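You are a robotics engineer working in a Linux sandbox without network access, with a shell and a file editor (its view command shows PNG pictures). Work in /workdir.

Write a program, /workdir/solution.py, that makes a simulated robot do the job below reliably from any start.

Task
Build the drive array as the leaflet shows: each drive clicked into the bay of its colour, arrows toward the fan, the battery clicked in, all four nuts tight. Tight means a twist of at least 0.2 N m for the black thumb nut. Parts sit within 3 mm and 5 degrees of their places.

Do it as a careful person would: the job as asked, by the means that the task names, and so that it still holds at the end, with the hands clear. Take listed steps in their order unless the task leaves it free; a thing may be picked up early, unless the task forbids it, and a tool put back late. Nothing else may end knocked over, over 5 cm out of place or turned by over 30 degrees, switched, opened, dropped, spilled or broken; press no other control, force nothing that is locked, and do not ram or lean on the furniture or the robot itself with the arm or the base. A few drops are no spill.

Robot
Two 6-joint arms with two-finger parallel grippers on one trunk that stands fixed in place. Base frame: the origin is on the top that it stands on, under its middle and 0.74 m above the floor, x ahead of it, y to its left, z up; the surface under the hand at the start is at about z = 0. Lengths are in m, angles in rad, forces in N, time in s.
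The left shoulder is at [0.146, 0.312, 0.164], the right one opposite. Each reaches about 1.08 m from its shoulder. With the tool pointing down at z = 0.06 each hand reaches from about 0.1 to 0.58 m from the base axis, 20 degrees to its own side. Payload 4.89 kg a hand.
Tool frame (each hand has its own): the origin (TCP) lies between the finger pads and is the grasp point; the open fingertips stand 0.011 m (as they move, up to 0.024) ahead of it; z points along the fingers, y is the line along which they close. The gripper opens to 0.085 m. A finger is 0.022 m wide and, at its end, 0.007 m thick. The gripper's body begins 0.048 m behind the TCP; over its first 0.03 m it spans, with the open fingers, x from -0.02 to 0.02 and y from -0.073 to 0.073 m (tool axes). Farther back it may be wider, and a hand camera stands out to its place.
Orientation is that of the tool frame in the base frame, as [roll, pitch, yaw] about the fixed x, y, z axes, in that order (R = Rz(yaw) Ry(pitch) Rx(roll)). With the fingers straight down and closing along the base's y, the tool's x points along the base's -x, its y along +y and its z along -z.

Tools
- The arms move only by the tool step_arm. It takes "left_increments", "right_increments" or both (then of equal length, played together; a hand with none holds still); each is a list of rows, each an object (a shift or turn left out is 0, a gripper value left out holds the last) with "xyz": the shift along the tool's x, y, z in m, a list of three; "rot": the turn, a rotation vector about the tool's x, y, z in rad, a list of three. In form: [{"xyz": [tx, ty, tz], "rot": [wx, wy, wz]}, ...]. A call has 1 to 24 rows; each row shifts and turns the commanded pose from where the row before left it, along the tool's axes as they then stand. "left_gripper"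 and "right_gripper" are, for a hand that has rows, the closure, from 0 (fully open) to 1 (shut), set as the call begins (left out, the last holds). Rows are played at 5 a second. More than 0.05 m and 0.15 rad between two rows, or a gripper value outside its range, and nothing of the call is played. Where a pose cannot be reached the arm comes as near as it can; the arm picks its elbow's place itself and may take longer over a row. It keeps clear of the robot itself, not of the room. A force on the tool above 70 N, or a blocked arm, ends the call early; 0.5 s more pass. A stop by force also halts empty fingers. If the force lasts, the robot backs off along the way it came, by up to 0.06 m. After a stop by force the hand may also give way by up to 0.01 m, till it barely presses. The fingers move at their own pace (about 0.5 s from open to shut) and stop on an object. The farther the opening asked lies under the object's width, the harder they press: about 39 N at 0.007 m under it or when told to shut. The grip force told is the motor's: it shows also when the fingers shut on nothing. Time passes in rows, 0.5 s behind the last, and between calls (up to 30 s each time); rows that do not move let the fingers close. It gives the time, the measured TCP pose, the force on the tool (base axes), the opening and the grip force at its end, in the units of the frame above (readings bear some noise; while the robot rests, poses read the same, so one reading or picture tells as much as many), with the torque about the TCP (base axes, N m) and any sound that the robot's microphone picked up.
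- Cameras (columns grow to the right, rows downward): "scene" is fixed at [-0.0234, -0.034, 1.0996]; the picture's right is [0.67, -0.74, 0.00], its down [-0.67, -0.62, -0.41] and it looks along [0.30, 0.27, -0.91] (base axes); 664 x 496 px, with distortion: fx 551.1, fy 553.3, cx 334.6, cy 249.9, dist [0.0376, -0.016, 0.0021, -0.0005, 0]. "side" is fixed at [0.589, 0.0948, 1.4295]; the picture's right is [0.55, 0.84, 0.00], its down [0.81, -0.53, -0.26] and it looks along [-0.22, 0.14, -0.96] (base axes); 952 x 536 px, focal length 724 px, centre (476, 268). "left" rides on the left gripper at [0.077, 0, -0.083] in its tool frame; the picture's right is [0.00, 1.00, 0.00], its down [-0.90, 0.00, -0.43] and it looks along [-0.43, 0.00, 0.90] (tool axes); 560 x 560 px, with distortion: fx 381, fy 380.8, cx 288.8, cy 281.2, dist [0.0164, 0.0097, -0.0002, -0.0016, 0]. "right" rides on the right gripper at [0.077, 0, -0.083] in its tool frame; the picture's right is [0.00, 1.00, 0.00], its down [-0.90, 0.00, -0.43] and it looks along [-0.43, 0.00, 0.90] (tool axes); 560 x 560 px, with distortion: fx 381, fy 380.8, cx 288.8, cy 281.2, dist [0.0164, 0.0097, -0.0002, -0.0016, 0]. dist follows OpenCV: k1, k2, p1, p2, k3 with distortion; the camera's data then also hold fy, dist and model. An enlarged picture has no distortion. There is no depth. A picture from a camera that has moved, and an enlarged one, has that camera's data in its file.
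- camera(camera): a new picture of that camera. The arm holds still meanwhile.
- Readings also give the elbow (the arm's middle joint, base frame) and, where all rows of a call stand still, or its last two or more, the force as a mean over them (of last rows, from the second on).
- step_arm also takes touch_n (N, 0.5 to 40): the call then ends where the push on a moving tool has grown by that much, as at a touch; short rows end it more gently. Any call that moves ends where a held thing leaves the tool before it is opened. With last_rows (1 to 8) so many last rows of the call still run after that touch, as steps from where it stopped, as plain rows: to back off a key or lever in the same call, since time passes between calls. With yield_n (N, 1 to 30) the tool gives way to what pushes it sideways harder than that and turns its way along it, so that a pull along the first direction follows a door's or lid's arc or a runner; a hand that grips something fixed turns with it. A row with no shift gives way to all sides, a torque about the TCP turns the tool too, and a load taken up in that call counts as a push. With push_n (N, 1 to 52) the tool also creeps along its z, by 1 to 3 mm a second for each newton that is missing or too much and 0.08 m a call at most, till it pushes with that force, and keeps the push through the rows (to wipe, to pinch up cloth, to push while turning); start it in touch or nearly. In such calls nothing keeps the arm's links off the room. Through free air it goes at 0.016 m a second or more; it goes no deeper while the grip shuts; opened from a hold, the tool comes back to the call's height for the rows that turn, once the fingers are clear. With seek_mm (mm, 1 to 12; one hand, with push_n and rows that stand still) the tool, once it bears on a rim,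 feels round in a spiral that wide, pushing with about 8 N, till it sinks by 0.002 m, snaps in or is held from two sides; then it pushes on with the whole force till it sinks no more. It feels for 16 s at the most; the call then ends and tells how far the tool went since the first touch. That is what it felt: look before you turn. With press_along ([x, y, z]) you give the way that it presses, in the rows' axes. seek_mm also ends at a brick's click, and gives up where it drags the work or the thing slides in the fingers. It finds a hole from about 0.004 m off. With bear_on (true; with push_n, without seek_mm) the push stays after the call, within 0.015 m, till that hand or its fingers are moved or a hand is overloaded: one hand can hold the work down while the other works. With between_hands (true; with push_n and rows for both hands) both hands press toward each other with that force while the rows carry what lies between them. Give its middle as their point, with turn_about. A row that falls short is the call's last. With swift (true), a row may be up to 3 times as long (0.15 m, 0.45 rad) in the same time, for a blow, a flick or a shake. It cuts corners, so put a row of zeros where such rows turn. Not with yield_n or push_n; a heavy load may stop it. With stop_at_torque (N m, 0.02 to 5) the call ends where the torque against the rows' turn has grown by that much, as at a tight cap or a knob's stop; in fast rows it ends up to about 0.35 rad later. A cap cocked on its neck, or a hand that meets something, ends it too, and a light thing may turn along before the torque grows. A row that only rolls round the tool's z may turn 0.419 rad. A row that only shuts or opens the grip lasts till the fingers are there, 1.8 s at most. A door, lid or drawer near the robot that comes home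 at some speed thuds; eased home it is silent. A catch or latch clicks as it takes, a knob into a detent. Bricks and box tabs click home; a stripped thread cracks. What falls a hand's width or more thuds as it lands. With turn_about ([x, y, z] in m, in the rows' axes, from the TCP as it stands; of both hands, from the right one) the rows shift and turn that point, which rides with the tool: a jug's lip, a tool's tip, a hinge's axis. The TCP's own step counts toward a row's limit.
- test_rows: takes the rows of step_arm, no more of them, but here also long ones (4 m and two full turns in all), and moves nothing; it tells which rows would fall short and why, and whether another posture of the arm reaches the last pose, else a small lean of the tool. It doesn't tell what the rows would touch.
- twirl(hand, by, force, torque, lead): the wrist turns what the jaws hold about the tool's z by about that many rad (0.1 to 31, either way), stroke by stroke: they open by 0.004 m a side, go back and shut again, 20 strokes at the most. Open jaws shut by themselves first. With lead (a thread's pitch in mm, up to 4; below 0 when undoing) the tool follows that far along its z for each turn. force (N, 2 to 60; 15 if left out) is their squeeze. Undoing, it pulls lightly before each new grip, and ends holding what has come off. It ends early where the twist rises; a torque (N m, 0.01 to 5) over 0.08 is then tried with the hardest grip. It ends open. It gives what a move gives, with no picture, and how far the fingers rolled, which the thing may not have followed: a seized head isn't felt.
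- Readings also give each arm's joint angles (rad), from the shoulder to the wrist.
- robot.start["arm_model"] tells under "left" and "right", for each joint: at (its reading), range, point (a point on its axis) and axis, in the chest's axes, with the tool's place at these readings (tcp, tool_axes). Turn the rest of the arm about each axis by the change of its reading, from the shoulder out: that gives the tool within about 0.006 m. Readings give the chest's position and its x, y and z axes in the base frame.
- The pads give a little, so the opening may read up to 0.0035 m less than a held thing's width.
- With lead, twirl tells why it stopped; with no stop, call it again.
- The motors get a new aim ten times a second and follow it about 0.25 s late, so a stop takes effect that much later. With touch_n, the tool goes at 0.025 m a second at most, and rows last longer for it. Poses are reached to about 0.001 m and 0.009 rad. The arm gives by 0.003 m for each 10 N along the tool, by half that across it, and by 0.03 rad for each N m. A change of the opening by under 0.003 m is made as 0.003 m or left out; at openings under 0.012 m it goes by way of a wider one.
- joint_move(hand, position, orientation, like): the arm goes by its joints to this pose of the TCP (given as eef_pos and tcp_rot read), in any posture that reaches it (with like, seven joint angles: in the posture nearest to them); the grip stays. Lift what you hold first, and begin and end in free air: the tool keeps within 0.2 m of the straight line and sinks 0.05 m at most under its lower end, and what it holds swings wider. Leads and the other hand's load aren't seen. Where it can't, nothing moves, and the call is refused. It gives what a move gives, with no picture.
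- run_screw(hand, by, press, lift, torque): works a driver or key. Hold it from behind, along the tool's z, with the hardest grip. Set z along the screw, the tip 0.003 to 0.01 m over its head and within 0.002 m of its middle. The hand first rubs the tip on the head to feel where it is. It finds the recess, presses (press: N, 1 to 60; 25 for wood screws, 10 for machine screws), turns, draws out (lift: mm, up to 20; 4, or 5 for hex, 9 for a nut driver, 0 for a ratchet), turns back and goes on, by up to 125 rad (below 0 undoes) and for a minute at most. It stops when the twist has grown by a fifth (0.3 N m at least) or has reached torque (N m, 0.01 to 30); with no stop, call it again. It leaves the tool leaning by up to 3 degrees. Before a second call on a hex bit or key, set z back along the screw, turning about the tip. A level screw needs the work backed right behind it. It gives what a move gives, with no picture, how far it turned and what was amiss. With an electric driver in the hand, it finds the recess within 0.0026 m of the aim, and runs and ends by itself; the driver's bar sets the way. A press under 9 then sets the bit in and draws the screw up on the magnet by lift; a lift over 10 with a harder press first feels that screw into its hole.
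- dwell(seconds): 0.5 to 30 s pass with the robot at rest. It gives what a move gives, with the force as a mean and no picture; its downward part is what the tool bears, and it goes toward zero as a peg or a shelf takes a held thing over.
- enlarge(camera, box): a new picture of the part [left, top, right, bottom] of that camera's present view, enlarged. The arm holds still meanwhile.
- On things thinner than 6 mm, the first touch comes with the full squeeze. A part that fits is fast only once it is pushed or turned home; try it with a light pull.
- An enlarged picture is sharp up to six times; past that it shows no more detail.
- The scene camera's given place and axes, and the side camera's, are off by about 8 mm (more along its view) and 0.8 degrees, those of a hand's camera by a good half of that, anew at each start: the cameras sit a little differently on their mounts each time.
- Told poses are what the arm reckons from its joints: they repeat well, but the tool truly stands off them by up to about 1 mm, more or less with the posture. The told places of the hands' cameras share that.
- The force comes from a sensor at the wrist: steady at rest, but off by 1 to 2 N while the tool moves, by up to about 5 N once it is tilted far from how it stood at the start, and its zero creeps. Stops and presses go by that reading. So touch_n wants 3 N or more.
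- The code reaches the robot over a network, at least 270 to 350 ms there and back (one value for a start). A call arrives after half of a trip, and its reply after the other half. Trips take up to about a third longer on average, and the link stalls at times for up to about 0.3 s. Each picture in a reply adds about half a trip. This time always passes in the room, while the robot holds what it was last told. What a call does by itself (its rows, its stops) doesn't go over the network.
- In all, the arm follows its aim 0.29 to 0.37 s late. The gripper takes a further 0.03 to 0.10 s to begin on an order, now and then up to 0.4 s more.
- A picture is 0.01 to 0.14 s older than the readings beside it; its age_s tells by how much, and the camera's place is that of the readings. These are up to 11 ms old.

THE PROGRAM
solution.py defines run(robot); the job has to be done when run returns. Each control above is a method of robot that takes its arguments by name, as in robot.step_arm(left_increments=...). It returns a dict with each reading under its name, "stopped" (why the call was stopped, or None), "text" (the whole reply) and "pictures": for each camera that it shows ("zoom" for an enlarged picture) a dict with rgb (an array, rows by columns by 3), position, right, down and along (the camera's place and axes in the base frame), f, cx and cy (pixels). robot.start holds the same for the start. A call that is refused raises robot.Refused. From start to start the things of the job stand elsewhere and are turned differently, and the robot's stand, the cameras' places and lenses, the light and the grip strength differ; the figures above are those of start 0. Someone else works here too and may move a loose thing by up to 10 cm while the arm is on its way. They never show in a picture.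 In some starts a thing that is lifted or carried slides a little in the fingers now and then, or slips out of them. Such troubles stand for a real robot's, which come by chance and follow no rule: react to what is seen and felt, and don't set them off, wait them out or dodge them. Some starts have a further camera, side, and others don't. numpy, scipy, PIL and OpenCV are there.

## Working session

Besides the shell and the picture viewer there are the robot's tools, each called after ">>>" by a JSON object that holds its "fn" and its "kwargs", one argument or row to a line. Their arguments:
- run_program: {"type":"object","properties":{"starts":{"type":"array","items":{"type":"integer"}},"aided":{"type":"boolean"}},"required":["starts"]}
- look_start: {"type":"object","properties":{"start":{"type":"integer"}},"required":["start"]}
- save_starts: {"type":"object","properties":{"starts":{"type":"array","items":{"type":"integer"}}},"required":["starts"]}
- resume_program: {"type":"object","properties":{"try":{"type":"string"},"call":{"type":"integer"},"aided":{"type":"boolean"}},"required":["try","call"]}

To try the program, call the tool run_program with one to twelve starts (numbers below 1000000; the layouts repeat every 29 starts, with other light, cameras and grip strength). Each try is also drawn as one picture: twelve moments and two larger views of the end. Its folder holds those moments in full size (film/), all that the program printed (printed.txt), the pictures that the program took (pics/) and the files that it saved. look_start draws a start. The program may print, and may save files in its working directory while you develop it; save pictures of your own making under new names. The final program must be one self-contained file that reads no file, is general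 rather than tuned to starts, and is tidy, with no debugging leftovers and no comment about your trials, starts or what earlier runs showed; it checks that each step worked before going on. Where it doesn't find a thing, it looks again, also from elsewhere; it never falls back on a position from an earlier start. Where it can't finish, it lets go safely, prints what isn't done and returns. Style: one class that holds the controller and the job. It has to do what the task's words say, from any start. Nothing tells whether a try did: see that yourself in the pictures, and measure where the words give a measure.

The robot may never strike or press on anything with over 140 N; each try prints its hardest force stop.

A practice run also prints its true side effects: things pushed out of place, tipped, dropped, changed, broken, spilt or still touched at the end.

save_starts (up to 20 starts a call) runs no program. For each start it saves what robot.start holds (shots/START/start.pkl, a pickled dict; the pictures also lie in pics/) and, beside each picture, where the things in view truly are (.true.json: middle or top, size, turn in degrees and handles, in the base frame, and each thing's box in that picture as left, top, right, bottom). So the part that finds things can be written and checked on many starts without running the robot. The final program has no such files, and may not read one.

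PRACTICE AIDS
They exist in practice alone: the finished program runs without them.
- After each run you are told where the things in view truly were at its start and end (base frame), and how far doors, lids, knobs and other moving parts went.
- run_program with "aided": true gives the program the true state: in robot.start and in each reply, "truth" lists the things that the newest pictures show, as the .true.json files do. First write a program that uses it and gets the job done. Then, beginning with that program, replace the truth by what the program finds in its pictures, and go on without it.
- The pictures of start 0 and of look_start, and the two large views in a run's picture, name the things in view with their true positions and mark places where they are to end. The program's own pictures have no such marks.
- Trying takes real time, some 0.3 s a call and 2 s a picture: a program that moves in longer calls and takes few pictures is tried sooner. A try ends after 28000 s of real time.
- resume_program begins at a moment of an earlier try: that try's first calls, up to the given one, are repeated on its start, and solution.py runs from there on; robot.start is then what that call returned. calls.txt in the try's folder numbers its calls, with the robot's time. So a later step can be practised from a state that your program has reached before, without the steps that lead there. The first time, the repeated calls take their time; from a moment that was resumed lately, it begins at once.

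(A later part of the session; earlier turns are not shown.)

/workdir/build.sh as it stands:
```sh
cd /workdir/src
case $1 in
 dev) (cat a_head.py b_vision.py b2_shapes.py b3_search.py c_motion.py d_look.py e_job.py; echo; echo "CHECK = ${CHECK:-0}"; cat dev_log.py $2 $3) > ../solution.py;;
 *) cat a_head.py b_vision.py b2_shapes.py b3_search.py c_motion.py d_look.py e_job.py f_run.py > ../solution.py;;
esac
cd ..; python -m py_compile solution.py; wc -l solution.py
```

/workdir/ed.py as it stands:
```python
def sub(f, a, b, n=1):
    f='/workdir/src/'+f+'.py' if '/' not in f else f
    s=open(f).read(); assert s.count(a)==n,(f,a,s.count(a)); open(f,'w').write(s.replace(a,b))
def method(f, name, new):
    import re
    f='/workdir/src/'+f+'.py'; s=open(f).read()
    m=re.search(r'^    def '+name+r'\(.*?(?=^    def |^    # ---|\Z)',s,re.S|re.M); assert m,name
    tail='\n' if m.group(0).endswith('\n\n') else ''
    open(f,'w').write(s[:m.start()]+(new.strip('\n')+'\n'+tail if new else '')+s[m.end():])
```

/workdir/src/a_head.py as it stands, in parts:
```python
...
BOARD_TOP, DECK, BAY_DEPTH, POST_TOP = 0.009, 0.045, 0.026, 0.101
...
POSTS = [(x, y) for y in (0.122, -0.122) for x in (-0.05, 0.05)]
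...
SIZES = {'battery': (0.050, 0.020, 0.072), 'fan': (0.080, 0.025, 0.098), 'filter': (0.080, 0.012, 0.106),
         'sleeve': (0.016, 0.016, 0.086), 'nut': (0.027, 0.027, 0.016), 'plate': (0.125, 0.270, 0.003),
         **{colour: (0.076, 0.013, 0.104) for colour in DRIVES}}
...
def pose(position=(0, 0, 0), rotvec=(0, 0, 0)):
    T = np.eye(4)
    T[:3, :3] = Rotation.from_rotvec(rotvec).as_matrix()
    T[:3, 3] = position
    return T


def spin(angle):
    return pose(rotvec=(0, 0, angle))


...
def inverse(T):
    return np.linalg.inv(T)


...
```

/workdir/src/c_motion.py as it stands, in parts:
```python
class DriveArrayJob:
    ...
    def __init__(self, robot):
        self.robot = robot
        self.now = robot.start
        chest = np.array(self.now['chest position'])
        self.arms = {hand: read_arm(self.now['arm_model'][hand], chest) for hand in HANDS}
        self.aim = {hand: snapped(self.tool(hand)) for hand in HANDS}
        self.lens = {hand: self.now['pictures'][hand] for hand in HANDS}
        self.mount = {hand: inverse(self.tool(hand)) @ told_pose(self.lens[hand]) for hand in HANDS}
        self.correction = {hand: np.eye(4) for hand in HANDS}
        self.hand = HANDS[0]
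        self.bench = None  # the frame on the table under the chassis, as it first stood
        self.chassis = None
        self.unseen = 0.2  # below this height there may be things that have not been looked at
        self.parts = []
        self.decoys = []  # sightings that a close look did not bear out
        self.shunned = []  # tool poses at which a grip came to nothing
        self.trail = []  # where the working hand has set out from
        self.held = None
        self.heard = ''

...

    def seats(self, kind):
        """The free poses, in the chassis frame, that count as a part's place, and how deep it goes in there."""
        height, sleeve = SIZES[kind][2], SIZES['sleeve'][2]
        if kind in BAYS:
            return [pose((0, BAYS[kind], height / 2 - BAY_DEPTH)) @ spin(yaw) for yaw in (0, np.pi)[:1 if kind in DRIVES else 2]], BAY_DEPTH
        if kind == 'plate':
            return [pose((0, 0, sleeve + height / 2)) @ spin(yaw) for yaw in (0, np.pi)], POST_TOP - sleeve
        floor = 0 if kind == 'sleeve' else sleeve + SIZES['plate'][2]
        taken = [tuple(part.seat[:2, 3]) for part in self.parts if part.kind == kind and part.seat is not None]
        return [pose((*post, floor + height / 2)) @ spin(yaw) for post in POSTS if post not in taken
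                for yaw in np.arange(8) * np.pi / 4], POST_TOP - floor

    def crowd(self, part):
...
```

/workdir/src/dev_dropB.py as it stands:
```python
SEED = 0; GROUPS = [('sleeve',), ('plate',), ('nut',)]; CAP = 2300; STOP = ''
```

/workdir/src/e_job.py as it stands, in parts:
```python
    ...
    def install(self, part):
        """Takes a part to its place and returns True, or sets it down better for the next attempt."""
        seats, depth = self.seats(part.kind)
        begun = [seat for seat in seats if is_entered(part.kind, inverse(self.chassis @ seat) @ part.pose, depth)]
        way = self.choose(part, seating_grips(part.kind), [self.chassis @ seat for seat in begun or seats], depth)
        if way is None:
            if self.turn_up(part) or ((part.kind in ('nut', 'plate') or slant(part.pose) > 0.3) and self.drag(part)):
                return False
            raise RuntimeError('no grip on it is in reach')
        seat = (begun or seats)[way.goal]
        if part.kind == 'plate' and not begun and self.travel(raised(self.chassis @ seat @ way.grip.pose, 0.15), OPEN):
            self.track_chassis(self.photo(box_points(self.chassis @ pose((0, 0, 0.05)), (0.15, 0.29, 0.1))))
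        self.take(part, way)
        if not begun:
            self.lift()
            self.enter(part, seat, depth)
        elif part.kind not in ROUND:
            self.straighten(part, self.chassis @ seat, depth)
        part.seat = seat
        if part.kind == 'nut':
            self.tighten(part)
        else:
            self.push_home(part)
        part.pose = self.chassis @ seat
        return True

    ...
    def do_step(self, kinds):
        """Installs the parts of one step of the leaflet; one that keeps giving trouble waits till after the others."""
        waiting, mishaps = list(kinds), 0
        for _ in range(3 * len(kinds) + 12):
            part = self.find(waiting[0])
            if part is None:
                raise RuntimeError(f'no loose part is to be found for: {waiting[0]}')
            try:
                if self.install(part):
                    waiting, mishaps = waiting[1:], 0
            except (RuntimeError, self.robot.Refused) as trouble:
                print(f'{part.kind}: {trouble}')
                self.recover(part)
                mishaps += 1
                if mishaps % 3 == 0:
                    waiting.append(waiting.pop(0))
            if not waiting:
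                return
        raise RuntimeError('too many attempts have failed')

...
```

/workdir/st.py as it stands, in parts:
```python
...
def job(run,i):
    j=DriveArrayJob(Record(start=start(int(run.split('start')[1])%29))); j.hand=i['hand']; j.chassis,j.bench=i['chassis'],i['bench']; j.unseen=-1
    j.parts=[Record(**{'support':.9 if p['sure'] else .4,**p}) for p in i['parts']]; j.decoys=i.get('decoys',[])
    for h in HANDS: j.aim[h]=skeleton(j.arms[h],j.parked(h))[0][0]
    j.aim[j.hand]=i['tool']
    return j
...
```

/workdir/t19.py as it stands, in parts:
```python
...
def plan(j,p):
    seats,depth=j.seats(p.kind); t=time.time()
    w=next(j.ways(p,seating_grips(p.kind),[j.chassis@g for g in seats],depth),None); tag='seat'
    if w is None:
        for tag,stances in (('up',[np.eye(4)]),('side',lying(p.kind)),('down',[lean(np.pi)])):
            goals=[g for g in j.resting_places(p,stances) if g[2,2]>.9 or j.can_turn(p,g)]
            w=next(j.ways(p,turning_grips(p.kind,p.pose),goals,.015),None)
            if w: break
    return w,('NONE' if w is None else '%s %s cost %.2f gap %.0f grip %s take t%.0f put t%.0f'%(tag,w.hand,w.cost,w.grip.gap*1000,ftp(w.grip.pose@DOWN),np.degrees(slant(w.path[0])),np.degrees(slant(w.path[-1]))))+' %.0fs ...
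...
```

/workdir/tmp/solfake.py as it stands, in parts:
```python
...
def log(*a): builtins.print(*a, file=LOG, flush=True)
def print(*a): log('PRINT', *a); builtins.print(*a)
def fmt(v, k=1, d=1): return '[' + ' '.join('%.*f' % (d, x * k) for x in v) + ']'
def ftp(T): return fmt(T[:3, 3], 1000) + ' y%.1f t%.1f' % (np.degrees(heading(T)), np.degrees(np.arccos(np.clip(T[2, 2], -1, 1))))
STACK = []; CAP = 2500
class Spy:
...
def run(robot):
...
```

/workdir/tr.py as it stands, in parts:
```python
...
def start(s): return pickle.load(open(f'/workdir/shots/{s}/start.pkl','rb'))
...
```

```bash
cd /workdir; grep -n "seats(" src/*.py t*.py fake.py | head; python - <<'E'
from ed import *
sub('c_motion','''    def seats(self, kind):
        """The free poses, in the chassis frame, that count as a part's place, and how deep it goes in there."""
        height, sleeve = SIZES[kind][2], SIZES['sleeve'][2]
''','''    def seats(self, part):
        """The free poses, in the chassis frame, that count as a part's place, and how deep it goes in there."""
        kind, height, sleeve = part.kind, SIZES[part.kind][2], SIZES['sleeve'][2]
''')
sub('c_motion','''        taken = [tuple(part.seat[:2, 3]) for part in self.parts if part.kind == kind and part.seat is not None]
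        return [pose((*post, floor + height / 2)) @ spin(yaw) for post in POSTS if post not in taken
                for yaw in np.arange(8) * np.pi / 4], POST_TOP - floor
''','''        others = [(inverse(self.chassis) @ other.pose)[:2, 3] for other in self.parts if other.kind == kind and other.sure and other is not part]
        free = [post for post in POSTS if all(np.linalg.norm(spot - post) > 0.012 for spot in others)]
        return [pose((*post, floor + height / 2)) @ spin(yaw) for post in free for yaw in np.arange(8) * np.pi / 4], POST_TOP - floor
''')
sub('e_job','self.seats(part.kind)','self.seats(part)')
sub('e_job','except (RuntimeError, self.robot.Refused) as trouble:','except self.troubles as trouble:',2)
sub('c_motion','''        self.now = robot.start
''','''        self.troubles = (RuntimeError, ValueError, cv2.error, robot.Refused)
        self.now = robot.start
''')
sub('/workdir/st.py',"Record(start=start(int(run.split('start')[1])%29))","Record(Refused=RuntimeError,start=start(int(run.split('start')[1])%29))")
sub('dev_log',"def print(*a): log('PRINT', *a); builtins.print(*a)","""def print(*a):
    log('PRINT', *a); builtins.print(*a)
    import sys
    if sys.exc_info()[0] not in (None, RuntimeError, TimeoutError): log(traceback.format_exc()); builtins.print('ODD', sys.exc_info()[0])""")
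E
sed -i 's/j.seats(p.kind)/j.seats(p)/' t26.py; cat fk.sh; bash build.sh dev; timeout 560 bash fk.sh 4 24 8 27
```

```text
src/c_motion.py:207:    def seats(self, kind):
src/dev_aided.py:28:        goals,depth=s.seats(p); goals=[s.chassis@g for g in goals]
src/e_job.py:227:        seats, depth = self.seats(part.kind)
t14.py:16:            p.seat=j.seats(k)[0][0]; p.pose=j.chassis@p.seat
t14.py:18:        seats,depth=j.seats('nut')
t16.py:21:seats,depth=j.seats('nut'); t=time.time()
t18.py:6:        p.seat=j.seats(k)[0][0]; p.pose=j.chassis@p.seat
t19.py:3:    seats,depth=j.seats(p.kind); t=time.time()
t2.py:28:            seats,depth=j.seats(k); t1=time.time()
t22.py:7:    s=j.seats(k)[0][0]; j.parts.append(Record(kind=k,seat=s,pose=j.chassis@s,sure=True,support=.9))
cd /workdir; export OMP_NUM_THREADS=1
cp solution.py tmp/solfake.py
echo "$@" | tr ' ' '\n' | xargs -P2 -I{} sh -c 'python fake.py {} 2>&1 | tail -12; grep -hE "FEWVIEWS|CALVIEWS|NUTVIEWS|== turn_up" tmp/f{}/log.txt | cut -c1-45 | tr "\n" ";"; echo'
1787 solution.py
24 The drive array is built.
24 clock 829 calls 239 pics 88 cpu 39
CALVIEWS 7;CALVIEWS 7;NUTVIEWS 3;NUTVIEWS 3;NUTVIEWS 3;NUTVIEWS 3;
4 The drive array is built.
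4 clock 936 calls 270 pics 101 cpu 57
CALVIEWS 7;CALVIEWS 7;===== turn_up fan [392.0 -304.0 31.0] y-107.0;NUTVIEWS 3;NUTVIEWS 3;NUTVIEWS 3;===== turn_up nut [113.0 -40.0 8.0] y0.0 t0.0;NUTVIEWS 3;NUTVIEWS 3;
8 The drive array is built.
8 clock 830 calls 239 pics 88 cpu 37
CALVIEWS 7;CALVIEWS 7;NUTVIEWS 3;NUTVIEWS 3;NUTVIEWS 3;NUTVIEWS 3;
27 The drive array is built.
27 clock 863 calls 252 pics 93 cpu 48
CALVIEWS 7;CALVIEWS 7;NUTVIEWS 3;===== turn_up nut [13.0 -258.0 8.0] y-0.0 t0.;NUTVIEWS 3;NUTVIEWS 3;NUTVIEWS 3;NUTVIEWS 3;
```

```bash
cd /workdir; bash build.sh dev dev_drop.py dev_dropB.py
```

```text
1823 solution.py
```

>>> {"fn": "run_program", "kwargs": {
  "starts": [110,113,114,125,112,115,117,121,124,139,140,142],
  "aided": true
}}

```text
start 110: the program ran to its end; ended at 2058 s after 738 calls; force stops 0; side effects: none; picture: runs/022_start110/film.png
truly, at the start (base frame, m): black fan cassette middle [0.375, -0.105, 0.058], turned -90.0 degrees; white dust filter middle [0.375, -0.165, 0.062], turned -90.0 degrees; silver top plate middle [0.378, 0.09, 0.029], turned -90.0 degrees; silver sleeve middle [0.195, -0.1, 0.052], turned -90.0 degrees; silver sleeve middle [0.195, -0.155, 0.052], turned -90.0 degrees; silver sleeve middle [0.26, -0.1, 0.052], turned -90.0 degrees; silver sleeve middle [0.26, -0.155, 0.052], turned -90.0 degrees; red drive middle [0.24, 0.35, 0.061], turned -90.0 degrees; yellow drive middle [0.24, 0.27, 0.061], turned -90.0 degrees; green drive middle [0.24, 0.39, 0.061], turned -90.0 degrees; blue drive middle [0.24, 0.31, 0.061], turned -90.0 degrees; orange battery middle [0.418, 0.28, 0.045], turned 91.0 degrees; black thumb nut middle [0.121, -0.159, 0.008], turned 71.0 degrees; black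 thumb nut middle [0.124, -0.053, 0.008], turned -77.0 degrees; black thumb nut middle [0.278, -0.263, 0.008], turned 156.0 degrees; drive array leaflet middle [0.571, 0.28, 0.133], turned -89.0 degrees
truly, at the end (base frame, m): black fan cassette middle [0.226, 0.025, 0.068], turned -90.0 degrees; white dust filter middle [0.227, -0.009, 0.072], turned -90.0 degrees; silver top plate middle [0.226, 0.09, 0.151], turned -90.0 degrees; silver sleeve middle [0.275, 0.211, 0.088], turned -68.0 degrees; silver sleeve middle [0.176, 0.211, 0.088], turned -47.0 degrees; silver sleeve middle [0.177, -0.032, 0.088], turned -66.0 degrees; silver sleeve middle [0.276, -0.033, 0.088], turned -86.0 degrees; red drive middle [0.226, 0.163, 0.071], turned -90.0 degrees; yellow drive middle [0.226, 0.13, 0.071], turned -90.0 degrees; green drive middle [0.226, 0.097, 0.071], turned -90.0 degrees; blue drive middle [0.226, 0.064, 0.071], turned -89.0 degrees; orange battery middle [0.226, 0.199, 0.055], turned 90.0 degrees; black thumb nut middle [0.177, -0.033, 0.143], turned -58.0 degrees; black thumb nut middle [0.276, 0.212, 0.143], turned 69.0 degrees; black thumb nut middle [0.277, -0.032, 0.143], turned -98.0 degrees; black thumb nut middle [0.176, 0.211, 0.143], turned 170.0 degrees
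sleeve: TEST DROP
plate: TEST DROP
nut: TEST DROP
nut: the fingers met something on their way down
nut: the fingers met something on their way down
The drive array is built.

start 113: the program ran to its end; ended at 2113 s after 764 calls; force stops 0; side effects: none; picture: runs/022_start113/film.png
truly, at the start (base frame, m): black fan cassette middle [0.472, -0.087, 0.058], turned -170.0 degrees; white dust filter middle [0.425, -0.015, 0.062], turned -90.0 degrees; silver top plate middle [0.428, 0.24, 0.029], turned -90.0 degrees; silver sleeve middle [0.245, 0.05, 0.052], turned -90.0 degrees; silver sleeve middle [0.245, -0.005, 0.052], turned -90.0 degrees; silver sleeve middle [0.31, 0.05, 0.052], turned -90.0 degrees; silver sleeve middle [0.31, -0.005, 0.052], turned -90.0 degrees; red drive middle [0.29, 0.5, 0.061], turned -90.0 degrees; yellow drive middle [0.29, 0.42, 0.061], turned -90.0 degrees; green drive middle [0.29, 0.54, 0.061], turned -90.0 degrees; blue drive middle [0.29, 0.46, 0.061], turned -90.0 degrees; orange battery middle [0.387, 0.493, 0.045], turned 157.0 degrees; black thumb nut middle [0.066, 0.106, 0.008], turned -24.0 degrees; black thumb nut middle [0.132, 0.043, 0.008], turned 148.0 degrees; black thumb nut middle [0.364, -0.091, 0.017], turned -139.0 degrees; black thumb nut middle [0.21, -0.099, 0.017], turned 75.0 degrees
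truly, at the end (base frame, m): black fan cassette middle [0.277, 0.176, 0.068], turned -90.0 degrees; white dust filter middle [0.276, 0.142, 0.072], turned -90.0 degrees; silver top plate middle [0.277, 0.24, 0.151], turned -90.0 degrees; silver sleeve middle [0.227, 0.118, 0.088], turned -94.0 degrees; silver sleeve middle [0.225, 0.363, 0.088], turned -3.0 degrees; silver sleeve middle [0.326, 0.362, 0.088], turned -40.0 degrees; silver sleeve middle [0.327, 0.119, 0.088], turned -123.0 degrees; red drive middle [0.276, 0.314, 0.071], turned -89.0 degrees; yellow drive middle [0.276, 0.281, 0.071], turned -90.0 degrees; green drive middle [0.276, 0.248, 0.071], turned -90.0 degrees; blue drive middle [0.276, 0.215, 0.071], turned -90.0 degrees; orange battery middle [0.276, 0.35, 0.055], turned -90.0 degrees; black thumb nut middle [0.227, 0.118, 0.143], turned -27.0 degrees; black thumb nut middle [0.327, 0.119, 0.143], turned 119.0 degrees; black thumb nut middle [0.326, 0.363, 0.143], turned -105.0 degrees; black thumb nut middle [0.226, 0.362, 0.143], turned -104.0 degrees
sleeve: TEST DROP
plate: TEST DROP
nut: it is not where it was
nut: the fingers met something on their way down
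nut: TEST DROP
The drive array is built.

start 114: the program ran to its end; ended at 1931 s after 672 calls; force stops 0; side effects: none; picture: runs/022_start114/film.png
truly, at the start (base frame, m): black fan cassette middle [0.375, -0.105, 0.058], turned -90.0 degrees; white dust filter middle [0.375, -0.165, 0.062], turned -90.0 degrees; silver top plate middle [0.378, 0.09, 0.029], turned -90.0 degrees; silver sleeve middle [0.195, -0.1, 0.052], turned -90.0 degrees; silver sleeve middle [0.195, -0.155, 0.052], turned -90.0 degrees; silver sleeve middle [0.26, -0.1, 0.052], turned -90.0 degrees; silver sleeve middle [0.26, -0.155, 0.052], turned -90.0 degrees; red drive middle [0.24, 0.35, 0.061], turned -90.0 degrees; yellow drive middle [0.24, 0.27, 0.061], turned -90.0 degrees; green drive middle [0.24, 0.39, 0.061], turned -90.0 degrees; blue drive middle [0.24, 0.31, 0.061], turned -90.0 degrees; orange battery middle [0.328, 0.313, 0.045], turned -43.0 degrees; black thumb nut middle [0.013, -0.258, 0.008], turned -18.0 degrees; black thumb nut middle [0.02, -0.119, 0.008], turned 57.0 degrees; black thumb nut middle [0.08, -0.076, 0.008], turned -14.0 degrees; black thumb nut middle [0.292, -0.261, 0.01], turned -51.0 degrees
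truly, at the end (base frame, m): black fan cassette middle [0.227, 0.025, 0.068], turned -90.0 degrees; white dust filter middle [0.228, -0.01, 0.072], turned -90.0 degrees; silver top plate middle [0.226, 0.089, 0.151], turned -90.0 degrees; silver sleeve middle [0.176, 0.211, 0.088], turned -66.0 degrees; silver sleeve middle [0.277, 0.211, 0.088], turned -64.0 degrees; silver sleeve middle [0.177, -0.033, 0.088], turned -69.0 degrees; silver sleeve middle [0.278, -0.032, 0.088], turned -157.0 degrees; red drive middle [0.227, 0.163, 0.071], turned -90.0 degrees; yellow drive middle [0.227, 0.13, 0.071], turned -90.0 degrees; green drive middle [0.227, 0.097, 0.071], turned -90.0 degrees; blue drive middle [0.227, 0.064, 0.071], turned -90.0 degrees; orange battery middle [0.227, 0.199, 0.055], turned -90.0 degrees; black thumb nut middle [0.177, -0.033, 0.143], turned -88.0 degrees; black thumb nut middle [0.277, -0.032, 0.143], turned 5.0 degrees; black thumb nut middle [0.177, 0.211, 0.143], turned -47.0 degrees; black thumb nut middle [0.277, 0.212, 0.143], turned -40.0 degrees
sleeve: TEST DROP
plate: TEST DROP
nut: TEST DROP
The drive array is built.

start 125: the program ran to its end; ended at 1865 s after 683 calls; force stops 0; side effects: none; picture: runs/022_start125/film.png
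truly, at the start (base frame, m): black fan cassette middle [0.303, -0.1, 0.058], turned -7.0 degrees; white dust filter middle [0.375, -0.165, 0.062], turned -90.0 degrees; silver top plate middle [0.378, 0.09, 0.029], turned -90.0 degrees; silver sleeve middle [0.195, -0.1, 0.052], turned -90.0 degrees; silver sleeve middle [0.195, -0.155, 0.052], turned -90.0 degrees; silver sleeve middle [0.26, -0.1, 0.052], turned -90.0 degrees; silver sleeve middle [0.26, -0.155, 0.052], turned -90.0 degrees; red drive middle [0.24, 0.35, 0.061], turned -90.0 degrees; yellow drive middle [0.24, 0.27, 0.061], turned -90.0 degrees; green drive middle [0.24, 0.39, 0.061], turned -90.0 degrees; blue drive middle [0.24, 0.31, 0.061], turned -90.0 degrees; orange battery middle [0.396, 0.29, 0.045], turned 161.0 degrees; black thumb nut middle [0.098, -0.223, 0.008], turned -139.0 degrees; black thumb nut middle [0.274, -0.235, 0.017], turned 148.0 degrees; black thumb nut middle [0.374, -0.265, 0.013], turned -177.0 degrees; black thumb nut middle [0.197, -0.242, 0.017], turned 10.0 degrees
truly, at the end (base frame, m): black fan cassette middle [0.226, 0.026, 0.068], turned -90.0 degrees; white dust filter middle [0.227, -0.009, 0.072], turned -90.0 degrees; silver top plate middle [0.225, 0.09, 0.151], turned -90.0 degrees; silver sleeve middle [0.276, 0.212, 0.088], turned -67.0 degrees; silver sleeve middle [0.176, 0.212, 0.088], turned -41.0 degrees; silver sleeve middle [0.276, -0.032, 0.088], turned -68.0 degrees; silver sleeve middle [0.176, -0.032, 0.088], turned -67.0 degrees; red drive middle [0.226, 0.164, 0.071], turned -90.0 degrees; yellow drive middle [0.226, 0.131, 0.071], turned -90.0 degrees; blue drive middle [0.226, 0.065, 0.071], turned -90.0 degrees; orange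 battery middle [0.226, 0.2, 0.055], turned 90.0 degrees; black thumb nut middle [0.176, -0.032, 0.143], turned 157.0 degrees; black thumb nut middle [0.276, -0.032, 0.143], turned 1.0 degrees; black thumb nut middle [0.176, 0.212, 0.143], turned 14.0 degrees; black thumb nut middle [0.276, 0.212, 0.143], turned 131.0 degrees; drive chassis middle [0.226, 0.09, 0.078], turned -90.0 degrees
sleeve: TEST DROP
plate: TEST DROP
nut: TEST DROP
The drive array is built.

start 112: the program ran to its end; ended at 1644 s after 599 calls; force stops 0; side effects: none; picture: runs/022_start112/film.png
truly, at the start (base frame, m): black fan cassette middle [0.425, -0.105, 0.058], turned -90.0 degrees; white dust filter middle [0.425, -0.165, 0.062], turned -90.0 degrees; silver top plate middle [0.428, 0.09, 0.029], turned -90.0 degrees; silver sleeve middle [0.245, -0.1, 0.052], turned -90.0 degrees; silver sleeve middle [0.245, -0.155, 0.052], turned -90.0 degrees; silver sleeve middle [0.31, -0.1, 0.052], turned -90.0 degrees; silver sleeve middle [0.31, -0.155, 0.052], turned -90.0 degrees; red drive middle [0.29, 0.35, 0.061], turned -90.0 degrees; yellow drive middle [0.29, 0.27, 0.061], turned -90.0 degrees; green drive middle [0.29, 0.39, 0.061], turned -90.0 degrees; blue drive middle [0.29, 0.31, 0.061], turned -90.0 degrees; orange battery middle [0.462, 0.321, 0.045], turned 136.0 degrees; black thumb nut middle [0.314, -0.228, 0.017], turned -159.0 degrees; black thumb nut middle [0.124, -0.194, 0.008], turned 91.0 degrees; black thumb nut middle [0.375, -0.236, 0.017], turned 25.0 degrees; black thumb nut middle [0.353, -0.115, 0.017], turned -36.0 degrees
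truly, at the end (base frame, m): black fan cassette middle [0.276, 0.027, 0.068], turned -90.0 degrees; white dust filter middle [0.276, -0.009, 0.072], turned -90.0 degrees; silver top plate middle [0.276, 0.09, 0.151], turned -90.0 degrees; silver sleeve middle [0.326, -0.031, 0.088], turned -90.0 degrees; silver sleeve middle [0.326, 0.212, 0.088], turned -46.0 degrees; silver sleeve middle [0.225, -0.032, 0.088], turned -92.0 degrees; silver sleeve middle [0.227, 0.213, 0.088], turned -46.0 degrees; red drive middle [0.276, 0.164, 0.071], turned -90.0 degrees; yellow drive middle [0.276, 0.131, 0.071], turned -90.0 degrees; green drive middle [0.276, 0.098, 0.071], turned -90.0 degrees; blue drive middle [0.276, 0.065, 0.071], turned -90.0 degrees; orange battery middle [0.276, 0.2, 0.055], turned 90.0 degrees; black thumb nut middle [0.326, -0.032, 0.143], turned 173.0 degrees; black thumb nut middle [0.326, 0.212, 0.143], turned 129.0 degrees; black thumb nut middle [0.226, -0.031, 0.143], turned -6.0 degrees; black thumb nut middle [0.226, 0.213, 0.143], turned -49.0 degrees
sleeve: TEST DROP
plate: TEST DROP
nut: TEST DROP
The drive array is built.

start 115: the program ran to its end; ended at 1787 s after 664 calls; force stops 0; side effects: none; picture: runs/022_start115/film.png
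truly, at the start (base frame, m): black fan cassette middle [0.375, -0.105, 0.058], turned -90.0 degrees; white dust filter middle [0.375, -0.165, 0.062], turned -90.0 degrees; silver top plate middle [0.378, 0.09, 0.029], turned -90.0 degrees; silver sleeve middle [0.195, -0.1, 0.052], turned -90.0 degrees; silver sleeve middle [0.195, -0.155, 0.052], turned -90.0 degrees; silver sleeve middle [0.26, -0.1, 0.052], turned -90.0 degrees; silver sleeve middle [0.26, -0.155, 0.052], turned -90.0 degrees; red drive middle [0.24, 0.35, 0.061], turned -90.0 degrees; yellow drive middle [0.24, 0.27, 0.061], turned -90.0 degrees; green drive middle [0.24, 0.39, 0.061], turned -90.0 degrees; blue drive middle [0.24, 0.31, 0.061], turned -90.0 degrees; orange battery middle [0.368, 0.388, 0.045], turned -99.0 degrees; black thumb nut middle [0.212, -0.26, 0.01], turned -78.0 degrees; black thumb nut middle [0.116, -0.143, 0.008], turned 26.0 degrees; black thumb nut middle [0.274, -0.235, 0.017], turned 59.0 degrees; black thumb nut middle [0.375, -0.215, 0.017], turned -90.0 degrees
truly, at the end (base frame, m): black fan cassette middle [0.226, 0.027, 0.068], turned -90.0 degrees; white dust filter middle [0.227, -0.008, 0.072], turned -90.0 degrees; silver top plate middle [0.226, 0.09, 0.151], turned -90.0 degrees; silver sleeve middle [0.276, -0.032, 0.088], turned 136.0 degrees; silver sleeve middle [0.176, 0.212, 0.088], turned -43.0 degrees; silver sleeve middle [0.277, 0.213, 0.088], turned -67.0 degrees; silver sleeve middle [0.176, -0.032, 0.088], turned -67.0 degrees; red drive middle [0.227, 0.164, 0.071], turned -91.0 degrees; yellow drive middle [0.226, 0.131, 0.071], turned -90.0 degrees; green drive middle [0.226, 0.098, 0.071], turned -90.0 degrees; blue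 drive middle [0.226, 0.065, 0.071], turned -90.0 degrees; orange battery middle [0.227, 0.2, 0.055], turned -90.0 degrees; black thumb nut middle [0.177, 0.213, 0.143], turned -30.0 degrees; black thumb nut middle [0.276, -0.032, 0.143], turned 31.0 degrees; black thumb nut middle [0.176, -0.031, 0.143], turned 36.0 degrees; black thumb nut middle [0.277, 0.212, 0.143], turned 117.0 degrees
sleeve: TEST DROP
plate: TEST DROP
nut: TEST DROP
The drive array is built.

start 117: the program ran to its end; ended at 1866 s after 659 calls; force stops 0; side effects: none; picture: runs/022_start117/film.png
truly, at the start (base frame, m): black fan cassette middle [0.375, -0.105, 0.058], turned -90.0 degrees; white dust filter middle [0.375, -0.165, 0.062], turned -90.0 degrees; silver top plate middle [0.378, 0.09, 0.029], turned -90.0 degrees; silver sleeve middle [0.195, -0.1, 0.052], turned -90.0 degrees; silver sleeve middle [0.195, -0.155, 0.052], turned -90.0 degrees; silver sleeve middle [0.26, -0.1, 0.052], turned -90.0 degrees; silver sleeve middle [0.26, -0.155, 0.052], turned -90.0 degrees; red drive middle [0.24, 0.35, 0.061], turned -90.0 degrees; yellow drive middle [0.24, 0.27, 0.061], turned -90.0 degrees; green drive middle [0.24, 0.39, 0.061], turned -90.0 degrees; blue drive middle [0.24, 0.31, 0.061], turned -90.0 degrees; orange battery middle [0.349, 0.346, 0.045], turned 162.0 degrees; black thumb nut middle [0.098, -0.119, 0.008], turned -149.0 degrees; black thumb nut middle [0.423, -0.229, 0.017], turned 137.0 degrees; black thumb nut middle [0.241, -0.228, 0.017], turned -116.0 degrees; black thumb nut middle [0.303, -0.238, 0.017], turned -73.0 degrees
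truly, at the end (base frame, m): black fan cassette middle [0.226, 0.026, 0.068], turned -90.0 degrees; white dust filter middle [0.226, -0.009, 0.072], turned -90.0 degrees; silver top plate middle [0.225, 0.09, 0.151], turned -90.0 degrees; silver sleeve middle [0.176, -0.032, 0.088], turned -87.0 degrees; silver sleeve middle [0.275, 0.212, 0.088], turned -69.0 degrees; silver sleeve middle [0.176, 0.211, 0.088], turned -67.0 degrees; silver sleeve middle [0.276, -0.032, 0.088], turned -67.0 degrees; red drive middle [0.226, 0.164, 0.071], turned -90.0 degrees; yellow drive middle [0.226, 0.131, 0.071], turned -89.0 degrees; green drive middle [0.226, 0.098, 0.071], turned -90.0 degrees; blue drive middle [0.226, 0.065, 0.071], turned -90.0 degrees; black thumb nut middle [0.176, 0.212, 0.143], turned -149.0 degrees; black thumb nut middle [0.276, 0.212, 0.143], turned 134.0 degrees; black thumb nut middle [0.176, -0.032, 0.143], turned -113.0 degrees; black thumb nut middle [0.276, -0.032, 0.143], turned -58.0 degrees; drive chassis middle [0.226, 0.09, 0.078], turned -90.0 degrees
sleeve: TEST DROP
plate: it slipped out of the fingers
nut: TEST DROP
nut: it is not where it was
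nut: it slipped out of the fingers
The drive array is built.

start 121: the program ran to its end; ended at 1513 s after 782 calls; force stops 0; side effects: none; picture: runs/022_start121/film.png
truly, at the start (base frame, m): black fan cassette middle [0.425, 0.045, 0.058], turned -90.0 degrees; white dust filter middle [0.425, -0.015, 0.062], turned -90.0 degrees; silver top plate middle [0.428, 0.24, 0.029], turned -90.0 degrees; silver sleeve middle [0.245, 0.05, 0.052], turned -90.0 degrees; silver sleeve middle [0.245, -0.005, 0.052], turned -90.0 degrees; silver sleeve middle [0.31, 0.05, 0.052], turned -90.0 degrees; silver sleeve middle [0.31, -0.005, 0.052], turned -90.0 degrees; red drive middle [0.29, 0.5, 0.061], turned -90.0 degrees; yellow drive middle [0.29, 0.42, 0.061], turned -90.0 degrees; green drive middle [0.29, 0.54, 0.061], turned -90.0 degrees; blue drive middle [0.29, 0.46, 0.061], turned -90.0 degrees; orange battery middle [0.462, 0.539, 0.045], turned 45.0 degrees; black thumb nut middle [0.119, 0.105, 0.008], turned 45.0 degrees; black thumb nut middle [0.252, -0.091, 0.017], turned 138.0 degrees; black thumb nut middle [0.337, -0.117, 0.01], turned -94.0 degrees; black thumb nut middle [0.15, -0.097, 0.008], turned -120.0 degrees
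truly, at the end (base frame, m): black fan cassette middle [0.278, 0.176, 0.068], turned -90.0 degrees; white dust filter middle [0.278, 0.141, 0.072], turned -90.0 degrees; silver top plate middle [0.434, 0.272, 0.029], turned -90.0 degrees; silver sleeve middle [0.228, 0.363, 0.088], turned 23.0 degrees; silver sleeve middle [0.228, 0.118, 0.088], turned -89.0 degrees; silver sleeve middle [0.328, 0.362, 0.088], turned -48.0 degrees; silver sleeve middle [0.328, 0.118, 0.088], turned -69.0 degrees; red drive middle [0.278, 0.314, 0.071], turned -90.0 degrees; yellow drive middle [0.278, 0.281, 0.071], turned -90.0 degrees; green drive middle [0.278, 0.248, 0.071], turned -90.0 degrees; blue drive middle [0.278, 0.215, 0.071], turned -90.0 degrees; orange battery middle [0.278, 0.35, 0.055], turned 90.0 degrees; black thumb nut middle [0.119, 0.105, 0.008], turned 45.0 degrees; black thumb nut middle [0.252, -0.091, 0.017], turned 138.0 degrees; black thumb nut middle [0.337, -0.117, 0.01], turned -94.0 degrees; black thumb nut middle [0.15, -0.097, 0.008], turned -120.0 degrees
sleeve: TEST DROP
sleeve: it slipped out of the fingers
plate: the fingers met something on their way down
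plate: TEST DROP
plate: the fingers did not get hold of it
plate: the fingers did not get hold of it
plate: the fingers did not get hold of it
plate: the fingers did not get hold of it
plate: the fingers did not get hold of it
plate: the fingers did not get hold of it
plate: the fingers did not get hold of it
plate: the fingers did not get hold of it
plate: the fingers did not get hold of it
plate: the fingers did not get hold of it
plate: the fingers did not get hold of it
plate: the fingers did not get hold of it
STEP FAILED ('plate',) too many attempts have failed
Stopped: too many attempts have failed. Not done: plate, nut, nut, nut, nut.

start 124: the program ran to its end; ended at 1862 s after 671 calls; force stops 0; side effects: none; picture: runs/022_start124/film.png
truly, at the start (base frame, m): black fan cassette middle [0.375, -0.105, 0.058], turned -90.0 degrees; white dust filter middle [0.375, -0.165, 0.062], turned -90.0 degrees; silver top plate middle [0.378, 0.09, 0.029], turned -90.0 degrees; silver sleeve middle [0.195, -0.1, 0.052], turned -90.0 degrees; silver sleeve middle [0.195, -0.155, 0.052], turned -90.0 degrees; silver sleeve middle [0.26, -0.1, 0.052], turned -90.0 degrees; silver sleeve middle [0.26, -0.155, 0.052], turned -90.0 degrees; red drive middle [0.24, 0.35, 0.061], turned -90.0 degrees; yellow drive middle [0.24, 0.27, 0.061], turned -90.0 degrees; green drive middle [0.24, 0.39, 0.061], turned -90.0 degrees; blue drive middle [0.24, 0.31, 0.061], turned -90.0 degrees; orange battery middle [0.349, 0.355, 0.045], turned 47.0 degrees; black thumb nut middle [0.118, -0.068, 0.008], turned 6.0 degrees; black thumb nut middle [0.28, -0.264, 0.008], turned -140.0 degrees; black thumb nut middle [0.049, -0.196, 0.008], turned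 -47.0 degrees; black thumb nut middle [0.36, -0.232, 0.017], turned -48.0 degrees
truly, at the end (base frame, m): black fan cassette middle [0.227, 0.026, 0.068], turned -90.0 degrees; white dust filter middle [0.227, -0.009, 0.072], turned -90.0 degrees; silver top plate middle [0.226, 0.09, 0.151], turned -90.0 degrees; silver sleeve middle [0.277, 0.212, 0.088], turned -67.0 degrees; silver sleeve middle [0.177, 0.212, 0.088], turned -67.0 degrees; silver sleeve middle [0.277, -0.032, 0.088], turned 89.0 degrees; silver sleeve middle [0.177, -0.033, 0.088], turned -68.0 degrees; red drive middle [0.227, 0.164, 0.071], turned -90.0 degrees; yellow drive middle [0.227, 0.131, 0.071], turned -90.0 degrees; green drive middle [0.227, 0.098, 0.071], turned -90.0 degrees; blue drive middle [0.227, 0.065, 0.071], turned -90.0 degrees; orange battery middle [0.227, 0.2, 0.055], turned 90.0 degrees; black thumb nut middle [0.177, -0.032, 0.143], turned -8.0 degrees; black thumb nut middle [0.177, 0.212, 0.143], turned -118.0 degrees; black thumb nut middle [0.277, -0.032, 0.143], turned -29.0 degrees; black thumb nut middle [0.277, 0.212, 0.143], turned -28.0 degrees
sleeve: TEST DROP
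plate: TEST DROP
nut: it is not where it was
nut: TEST DROP
The drive array is built.

start 139: the program ran to its end; ended at 1948 s after 699 calls; force stops 0; side effects: none; picture: runs/022_start139/film.png
truly, at the start (base frame, m): black fan cassette middle [0.375, -0.105, 0.058], turned -90.0 degrees; white dust filter middle [0.375, -0.165, 0.062], turned -90.0 degrees; silver top plate middle [0.378, 0.09, 0.029], turned -90.0 degrees; silver sleeve middle [0.195, -0.1, 0.052], turned -90.0 degrees; silver sleeve middle [0.195, -0.155, 0.052], turned -90.0 degrees; silver sleeve middle [0.26, -0.1, 0.052], turned -90.0 degrees; silver sleeve middle [0.26, -0.155, 0.052], turned -90.0 degrees; red drive middle [0.24, 0.35, 0.061], turned -90.0 degrees; yellow drive middle [0.24, 0.27, 0.061], turned -90.0 degrees; green drive middle [0.24, 0.39, 0.061], turned -90.0 degrees; blue drive middle [0.24, 0.31, 0.061], turned -90.0 degrees; orange battery middle [0.418, 0.28, 0.045], turned 91.0 degrees; black thumb nut middle [0.114, -0.286, 0.008], turned -40.0 degrees; black thumb nut middle [0.121, -0.159, 0.008], turned 71.0 degrees; black thumb nut middle [0.124, -0.053, 0.008], turned -77.0 degrees; black thumb nut middle [0.278, -0.263, 0.008], turned 156.0 degrees
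truly, at the end (base frame, m): black fan cassette middle [0.226, 0.026, 0.068], turned -90.0 degrees; white dust filter middle [0.226, -0.008, 0.072], turned -90.0 degrees; silver top plate middle [0.225, 0.091, 0.151], turned -90.0 degrees; silver sleeve middle [0.276, 0.212, 0.088], turned -68.0 degrees; silver sleeve middle [0.176, 0.213, 0.088], turned -49.0 degrees; silver sleeve middle [0.275, -0.032, 0.088], turned -64.0 degrees; silver sleeve middle [0.175, -0.031, 0.088], turned -66.0 degrees; red drive middle [0.226, 0.165, 0.071], turned -90.0 degrees; yellow drive middle [0.226, 0.132, 0.071], turned -90.0 degrees; green drive middle [0.226, 0.099, 0.071], turned -90.0 degrees; blue drive middle [0.226, 0.066, 0.071], turned -90.0 degrees; orange battery middle [0.226, 0.201, 0.055], turned 90.0 degrees; black thumb nut middle [0.175, -0.031, 0.143], turned 172.0 degrees; black thumb nut middle [0.275, -0.032, 0.143], turned 31.0 degrees; black thumb nut middle [0.276, 0.212, 0.143], turned 152.0 degrees; black thumb nut middle [0.176, 0.213, 0.143], turned 164.0 degrees
sleeve: TEST DROP
plate: TEST DROP
nut: TEST DROP
The drive array is built.

start 140: the program ran to its end; ended at 2088 s after 735 calls; force stops 0; side effects: none; picture: runs/022_start140/film.png
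truly, at the start (base frame, m): black fan cassette middle [0.375, -0.105, 0.058], turned -90.0 degrees; white dust filter middle [0.375, -0.165, 0.062], turned -90.0 degrees; silver top plate middle [0.378, 0.09, 0.029], turned -90.0 degrees; silver sleeve middle [0.195, -0.1, 0.052], turned -90.0 degrees; silver sleeve middle [0.195, -0.155, 0.052], turned -90.0 degrees; silver sleeve middle [0.26, -0.1, 0.052], turned -90.0 degrees; silver sleeve middle [0.26, -0.155, 0.052], turned -90.0 degrees; red drive middle [0.24, 0.35, 0.061], turned -90.0 degrees; yellow drive middle [0.24, 0.27, 0.061], turned -90.0 degrees; green drive middle [0.24, 0.39, 0.061], turned -90.0 degrees; blue drive middle [0.24, 0.31, 0.061], turned -90.0 degrees; orange battery middle [0.398, 0.313, 0.045], turned -164.0 degrees; black thumb nut middle [0.063, -0.059, 0.008], turned -74.0 degrees; black thumb nut middle [0.165, -0.249, 0.017], turned -117.0 degrees; black thumb nut middle [0.301, -0.15, 0.017], turned 47.0 degrees; black thumb nut middle [0.425, -0.263, 0.008], turned 67.0 degrees
truly, at the end (base frame, m): black fan cassette middle [0.229, 0.025, 0.068], turned -89.0 degrees; white dust filter middle [0.23, -0.01, 0.072], turned -89.0 degrees; silver top plate middle [0.229, 0.089, 0.151], turned -89.0 degrees; silver sleeve middle [0.18, -0.034, 0.088], turned -67.0 degrees; silver sleeve middle [0.177, 0.21, 0.088], turned -49.0 degrees; silver sleeve middle [0.277, 0.211, 0.088], turned -65.0 degrees; silver sleeve middle [0.28, -0.032, 0.088], turned -110.0 degrees; red drive middle [0.227, 0.163, 0.071], turned -89.0 degrees; yellow drive middle [0.228, 0.13, 0.071], turned -90.0 degrees; green drive middle [0.228, 0.097, 0.071], turned -89.0 degrees; blue drive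 middle [0.229, 0.064, 0.071], turned -89.0 degrees; orange battery middle [0.227, 0.199, 0.055], turned 90.0 degrees; black thumb nut middle [0.18, -0.034, 0.143], turned 40.0 degrees; black thumb nut middle [0.28, -0.033, 0.143], turned -113.0 degrees; black thumb nut middle [0.177, 0.21, 0.143], turned 54.0 degrees; black thumb nut middle [0.277, 0.211, 0.143], turned 86.0 degrees
sleeve: TEST DROP
plate: TEST DROP
nut: TEST DROP
The drive array is built.

start 142: the program ran to its end; ended at 2002 s after 716 calls; force stops 0; side effects: none; picture: runs/022_start142/film.png
truly, at the start (base frame, m): black fan cassette middle [0.472, -0.087, 0.058], turned -170.0 degrees; white dust filter middle [0.425, -0.015, 0.062], turned -90.0 degrees; silver top plate middle [0.428, 0.24, 0.029], turned -90.0 degrees; silver sleeve middle [0.245, 0.05, 0.052], turned -90.0 degrees; silver sleeve middle [0.245, -0.005, 0.052], turned -90.0 degrees; silver sleeve middle [0.31, 0.05, 0.052], turned -90.0 degrees; silver sleeve middle [0.31, -0.005, 0.052], turned -90.0 degrees; red drive middle [0.29, 0.5, 0.061], turned -90.0 degrees; yellow drive middle [0.29, 0.42, 0.061], turned -90.0 degrees; green drive middle [0.29, 0.54, 0.061], turned -90.0 degrees; blue drive middle [0.29, 0.46, 0.061], turned -90.0 degrees; orange battery middle [0.387, 0.493, 0.045], turned 157.0 degrees; black thumb nut middle [0.066, 0.106, 0.008], turned -24.0 degrees; black thumb nut middle [0.132, 0.043, 0.008], turned 148.0 degrees; black thumb nut middle [0.364, -0.091, 0.017], turned -139.0 degrees; black thumb nut middle [0.21, -0.099, 0.017], turned 75.0 degrees
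truly, at the end (base frame, m): black fan cassette middle [0.278, 0.176, 0.068], turned -90.0 degrees; white dust filter middle [0.278, 0.141, 0.072], turned -89.0 degrees; silver top plate middle [0.278, 0.24, 0.151], turned -90.0 degrees; silver sleeve middle [0.328, 0.118, 0.088], turned -54.0 degrees; silver sleeve middle [0.327, 0.363, 0.088], turned -22.0 degrees; silver sleeve middle [0.227, 0.361, 0.088], turned -66.0 degrees; silver sleeve middle [0.228, 0.117, 0.088], turned -83.0 degrees; red drive middle [0.277, 0.314, 0.071], turned -90.0 degrees; yellow drive middle [0.277, 0.281, 0.071], turned -90.0 degrees; green drive middle [0.278, 0.248, 0.071], turned -89.0 degrees; blue drive middle [0.278, 0.215, 0.071], turned -89.0 degrees; orange battery middle [0.277, 0.35, 0.055], turned -89.0 degrees; black thumb nut middle [0.227, 0.362, 0.143], turned -53.0 degrees; black thumb nut middle [0.328, 0.118, 0.143], turned 83.0 degrees; black thumb nut middle [0.228, 0.118, 0.143], turned 30.0 degrees; black thumb nut middle [0.327, 0.362, 0.143], turned 44.0 degrees
yellow: it slipped out of the fingers
sleeve: TEST DROP
plate: TEST DROP
nut: TEST DROP
The drive array is built.
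```

```bash
cd /workdir; n=$(grep -n "^DROP plate" runs/022_start121/log.txt | cut -d: -f1); sed -n "$n,$((n+75))p" runs/022_start121/log.txt | cut -c1-200
```

```text
DROP plate [344.5 276.3 174.9] y0.3 t0.1 [('silver top plate', [0.449, 0.272, 0.029], -90.0, 139)]
PRINT plate: TEST DROP
===== recover plate [344.5 276.3 174.9] y0.3 t0.1
464 step R 898s [344.7 276.7 258.1] [0.1 -0.1 -89.7] F [0.2 -0.3 0.2] g0.0  
466 step R 903s [397.2 255.6 296.4] [0.4 3.3 -20.7] F [0.7 -0.2 0.0] g85.1 c=0.0 
467 pic look_again plate [0, 0, 560, 560]
469 step R 908s [323.7 223.8 297.3] [-0.5 3.4 -112.1] F [0.4 0.1 -0.2] g85.1 c=0.0 
470 pic look_again plate [0, 0, 560, 560]
472 step R 913s [294.4 297.3 297.5] [-0.2 2.5 155.8] F [0.4 -0.2 -0.3] g85.1 c=0.0 
473 pic look_again plate [0, 0, 560, 560]
SIGHT plate 0.58 [460.3 272.1 42.5] y180.0 t41.3
===== inspect plate [460.3 272.1 42.5] y180.0 t41.3
475 step R 922s [442.5 281.5 244.7] [-0.3 2.7 148.4] F [0.6 -0.1 -0.3] g85.1 c=0.0 
476 pic  [53, 0, 509, 456]
478 step R 927s [450.3 252.3 244.5] [-0.3 3.2 -120.2] F [0.1 0.1 0.1] g85.1 c=0.0 
479 pic  [84, 0, 478, 393]
481 step R 932s [479.4 260.8 244.6] [0.2 3.2 -28.8] F [0.1 -0.2 0.1] g85.1 c=0.0 
482 pic  [97, 0, 555, 458]
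INSPECT True [460.6 271.9 42.2] y-179.9 t41.3
===== install plate [460.6 271.9 42.2] y-179.9 t41.3
WAY None
===== turn_up plate [460.6 271.9 42.2] y-179.9 t41.3
WAY None
WAY None
WAY None
===== drag plate [460.6 271.9 42.2] y-179.9 t41.3
486 step R 945s [461.0 271.0 108.2] [-0.5 -0.4 180.0] F [0.1 -0.1 -0.0] g0.0 c=1.0 
487 step R 948s [462.0 271.2 78.2] [-0.5 -0.4 180.0] F [1.3 0.5 0.6] g0.0 touch_n=3.5 stopped in row 12 (right hand): TOUCH
488 step R 952s [420.0 298.6 72.7] [-0.5 -0.3 180.0] F [1.5 -1.5 2.3] g0.0 push_n=4 
489 step R 954s [419.3 299.0 121.2] [-0.5 -0.4 -180.0] F [-0.1 -0.4 0.2] g0.0  
491 step R 958s [412.8 301.8 295.6] [0.1 3.2 148.3] F [0.3 -0.2 -0.1] g85.1 c=0.0 
492 pic drag plate/look_again plate [0, 0, 560, 560]
494 step R 963s [432.3 225.2 295.5] [0.1 2.7 -120.1] F [-0.0 -0.1 0.1] g85.1 c=0.0 
495 pic drag plate/look_again plate [0, 0, 560, 560]
497 step R 968s [509.3 245.5 295.1] [-0.2 2.8 -28.7] F [0.1 -0.1 0.1] g85.1 c=0.0 
498 pic drag plate/look_again plate [0, 0, 560, 560]
SIGHT plate 0.69 [433.3 272.3 46.8] y-0.1 t0.3
===== install plate [433.3 272.3 46.8] y-0.1 t0.3
WAY right cost 0.05 gap 28 grip [-0.0 -0.0 42.9] y90.0 t0.0 take [433.5 272.3 89.7] y89.9 t0.3 put [277.8 239.9 175.4] y89.9 t0.0
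502 step R 978s [277.2 241.2 323.2] [-0.0 -0.1 -90.0] F [0.1 -0.6 -0.1] g85.1 c=0.0 
503 pic  [97, 0, 477, 380]
  fit track_chassis chassis 0.80 [277.9 240.0 44.4] y-0.1 t0.0 from first start [0.0 0.1 -0.6]
505 step R 982s [434.7 272.8 277.5] [-0.6 0.0 -90.0] F [0.6 0.2 0.0] g28.3 c=0.67 
506 pic take plate [108, 0, 465, 356]
  fit take plate plate 0.68 [433.4 272.1 46.5] y-0.1 t0.2 from first start [0.1 -0.2 -0.3]
507 step R 985s [433.1 271.8 125.6] [-0.2 0.1 -90.0] F [0.2 0.0 0.0] g28.3  
508 step R 987s [434.3 271.3 124.8] [-0.4 0.9 -90.0] F [0.1 -0.1 0.1] g28.3  
509 step R 989s [432.9 271.9 124.7] [-0.1 -0.1 -90.0] F [0.4 0.0 -0.1] g28.3  
510 step R 991s [433.0 272.2 89.6] [-0.1 0.0 -90.0] F [0.2 -0.4 -0.1] g28.3 touch_n=5 
511 step R 993s [433.0 272.1 89.6] [-0.1 0.0 -90.0] F [0.2 -0.3 -0.2] g0.0 c=1.0 
512 step R 995s [433.0 272.1 89.6] [-0.1 0.0 -90.0] F [0.2 -0.3 -0.1] g28.1 c=0.67 
PRINT plate: the fingers did not get hold of it
===== recover plate [433.4 272.1 46.5] y-0.1 t0.2
513 step R 997s [433.1 272.1 129.5] [-0.1 0.0 -90.0] F [-0.1 -0.4 -0.1] g28.1  
===== inspect plate [433.4 272.1 46.5] y-0.1 t0.2
515 step R 1002s [452.5 262.2 247.4] [-0.1 3.0 -26.6] F [-0.0 -0.5 -0.4] g85.1 c=0.0 
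516 pic inspect plate [50, 0, 520, 469]
518 step R 1007s [422.2 253.8 247.6] [0.1 2.7 -118.7] F [0.2 -0.1 -0.3] g85.1 c=0.0 
519 pic inspect plate [51, 0, 461, 409]
521 step R 1012s [414.6 283.6 247.5] [0.3 3.0 149.9] F [-0.1 -0.2 -0.2] g85.1 c=0.0 
522 pic inspect plate [58, 0, 527, 468]
INSPECT True [433.4 272.0 46.6] y-0.1 t0.1
===== install plate [433.4 272.0 46.6] y-0.1 t0.1
WAY right cost 0.04 gap 28 grip [-0.0 -0.0 42.9] y90.0 t0.0 take [433.4 272.0 89.6] y89.9 t0.1 put [277.9 240.0 175.4] y89.9 t0.0
526 step R 1024s [277.1 241.1 324.1] [0.0 -0.2 -90.2] F [0.5 -0.3 -0.2] g85.1 c=0.0 
527 pic  [96, 0, 477, 380]
  fit track_chassis chassis 0.80 [277.9 239.9 44.7] y-0.0 t0.0 from first start [0.0 -0.1 -0.3]
529 step R 1028s [433.4 272.9 278.6] [0.0 -0.2 -90.2] F [0.3 -0.2 0.1] g28.1 c=0.67 
530 pic take plate [110, 0, 466, 356]
  fit take plate plate 0.69 [433.4 272.1 46.3] y-0.1 t0.2 from first start [0.0 0.1 -0.3]
531 step R 1031s [433.7 271.1 124.9] [-0.2 0.2 -90.2] F [0.3 -0.3 -0.0] g28.1  
532 step R 1033s [432.9 272.1 124.1] [-0.2 0.2 -90.2] F [-0.1 -0.5 0.2] g28.1  
533 step R 1034s [432.7 272.0 124.1] [0.7 0.5 -90.2] F [0.1 -0.6 0.3] g28.1  
534 step R 1037s [432.8 272.0 89.1] [0.7 0.5 -90.2] F [0.1 -0.9 0.1] g28.1 touch_n=5 
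535 step R 1039s [432.7 272.0 89.2] [0.7 0.5 -90.2] F [0.1 -0.9 0.1] g0.0 c=1.0 
536 step R 1041s [432.7 272.0 89.2] [0.7 0.5 -90.2] F [0.1 -0.8 0.0] g28.1 c=0.67 
```

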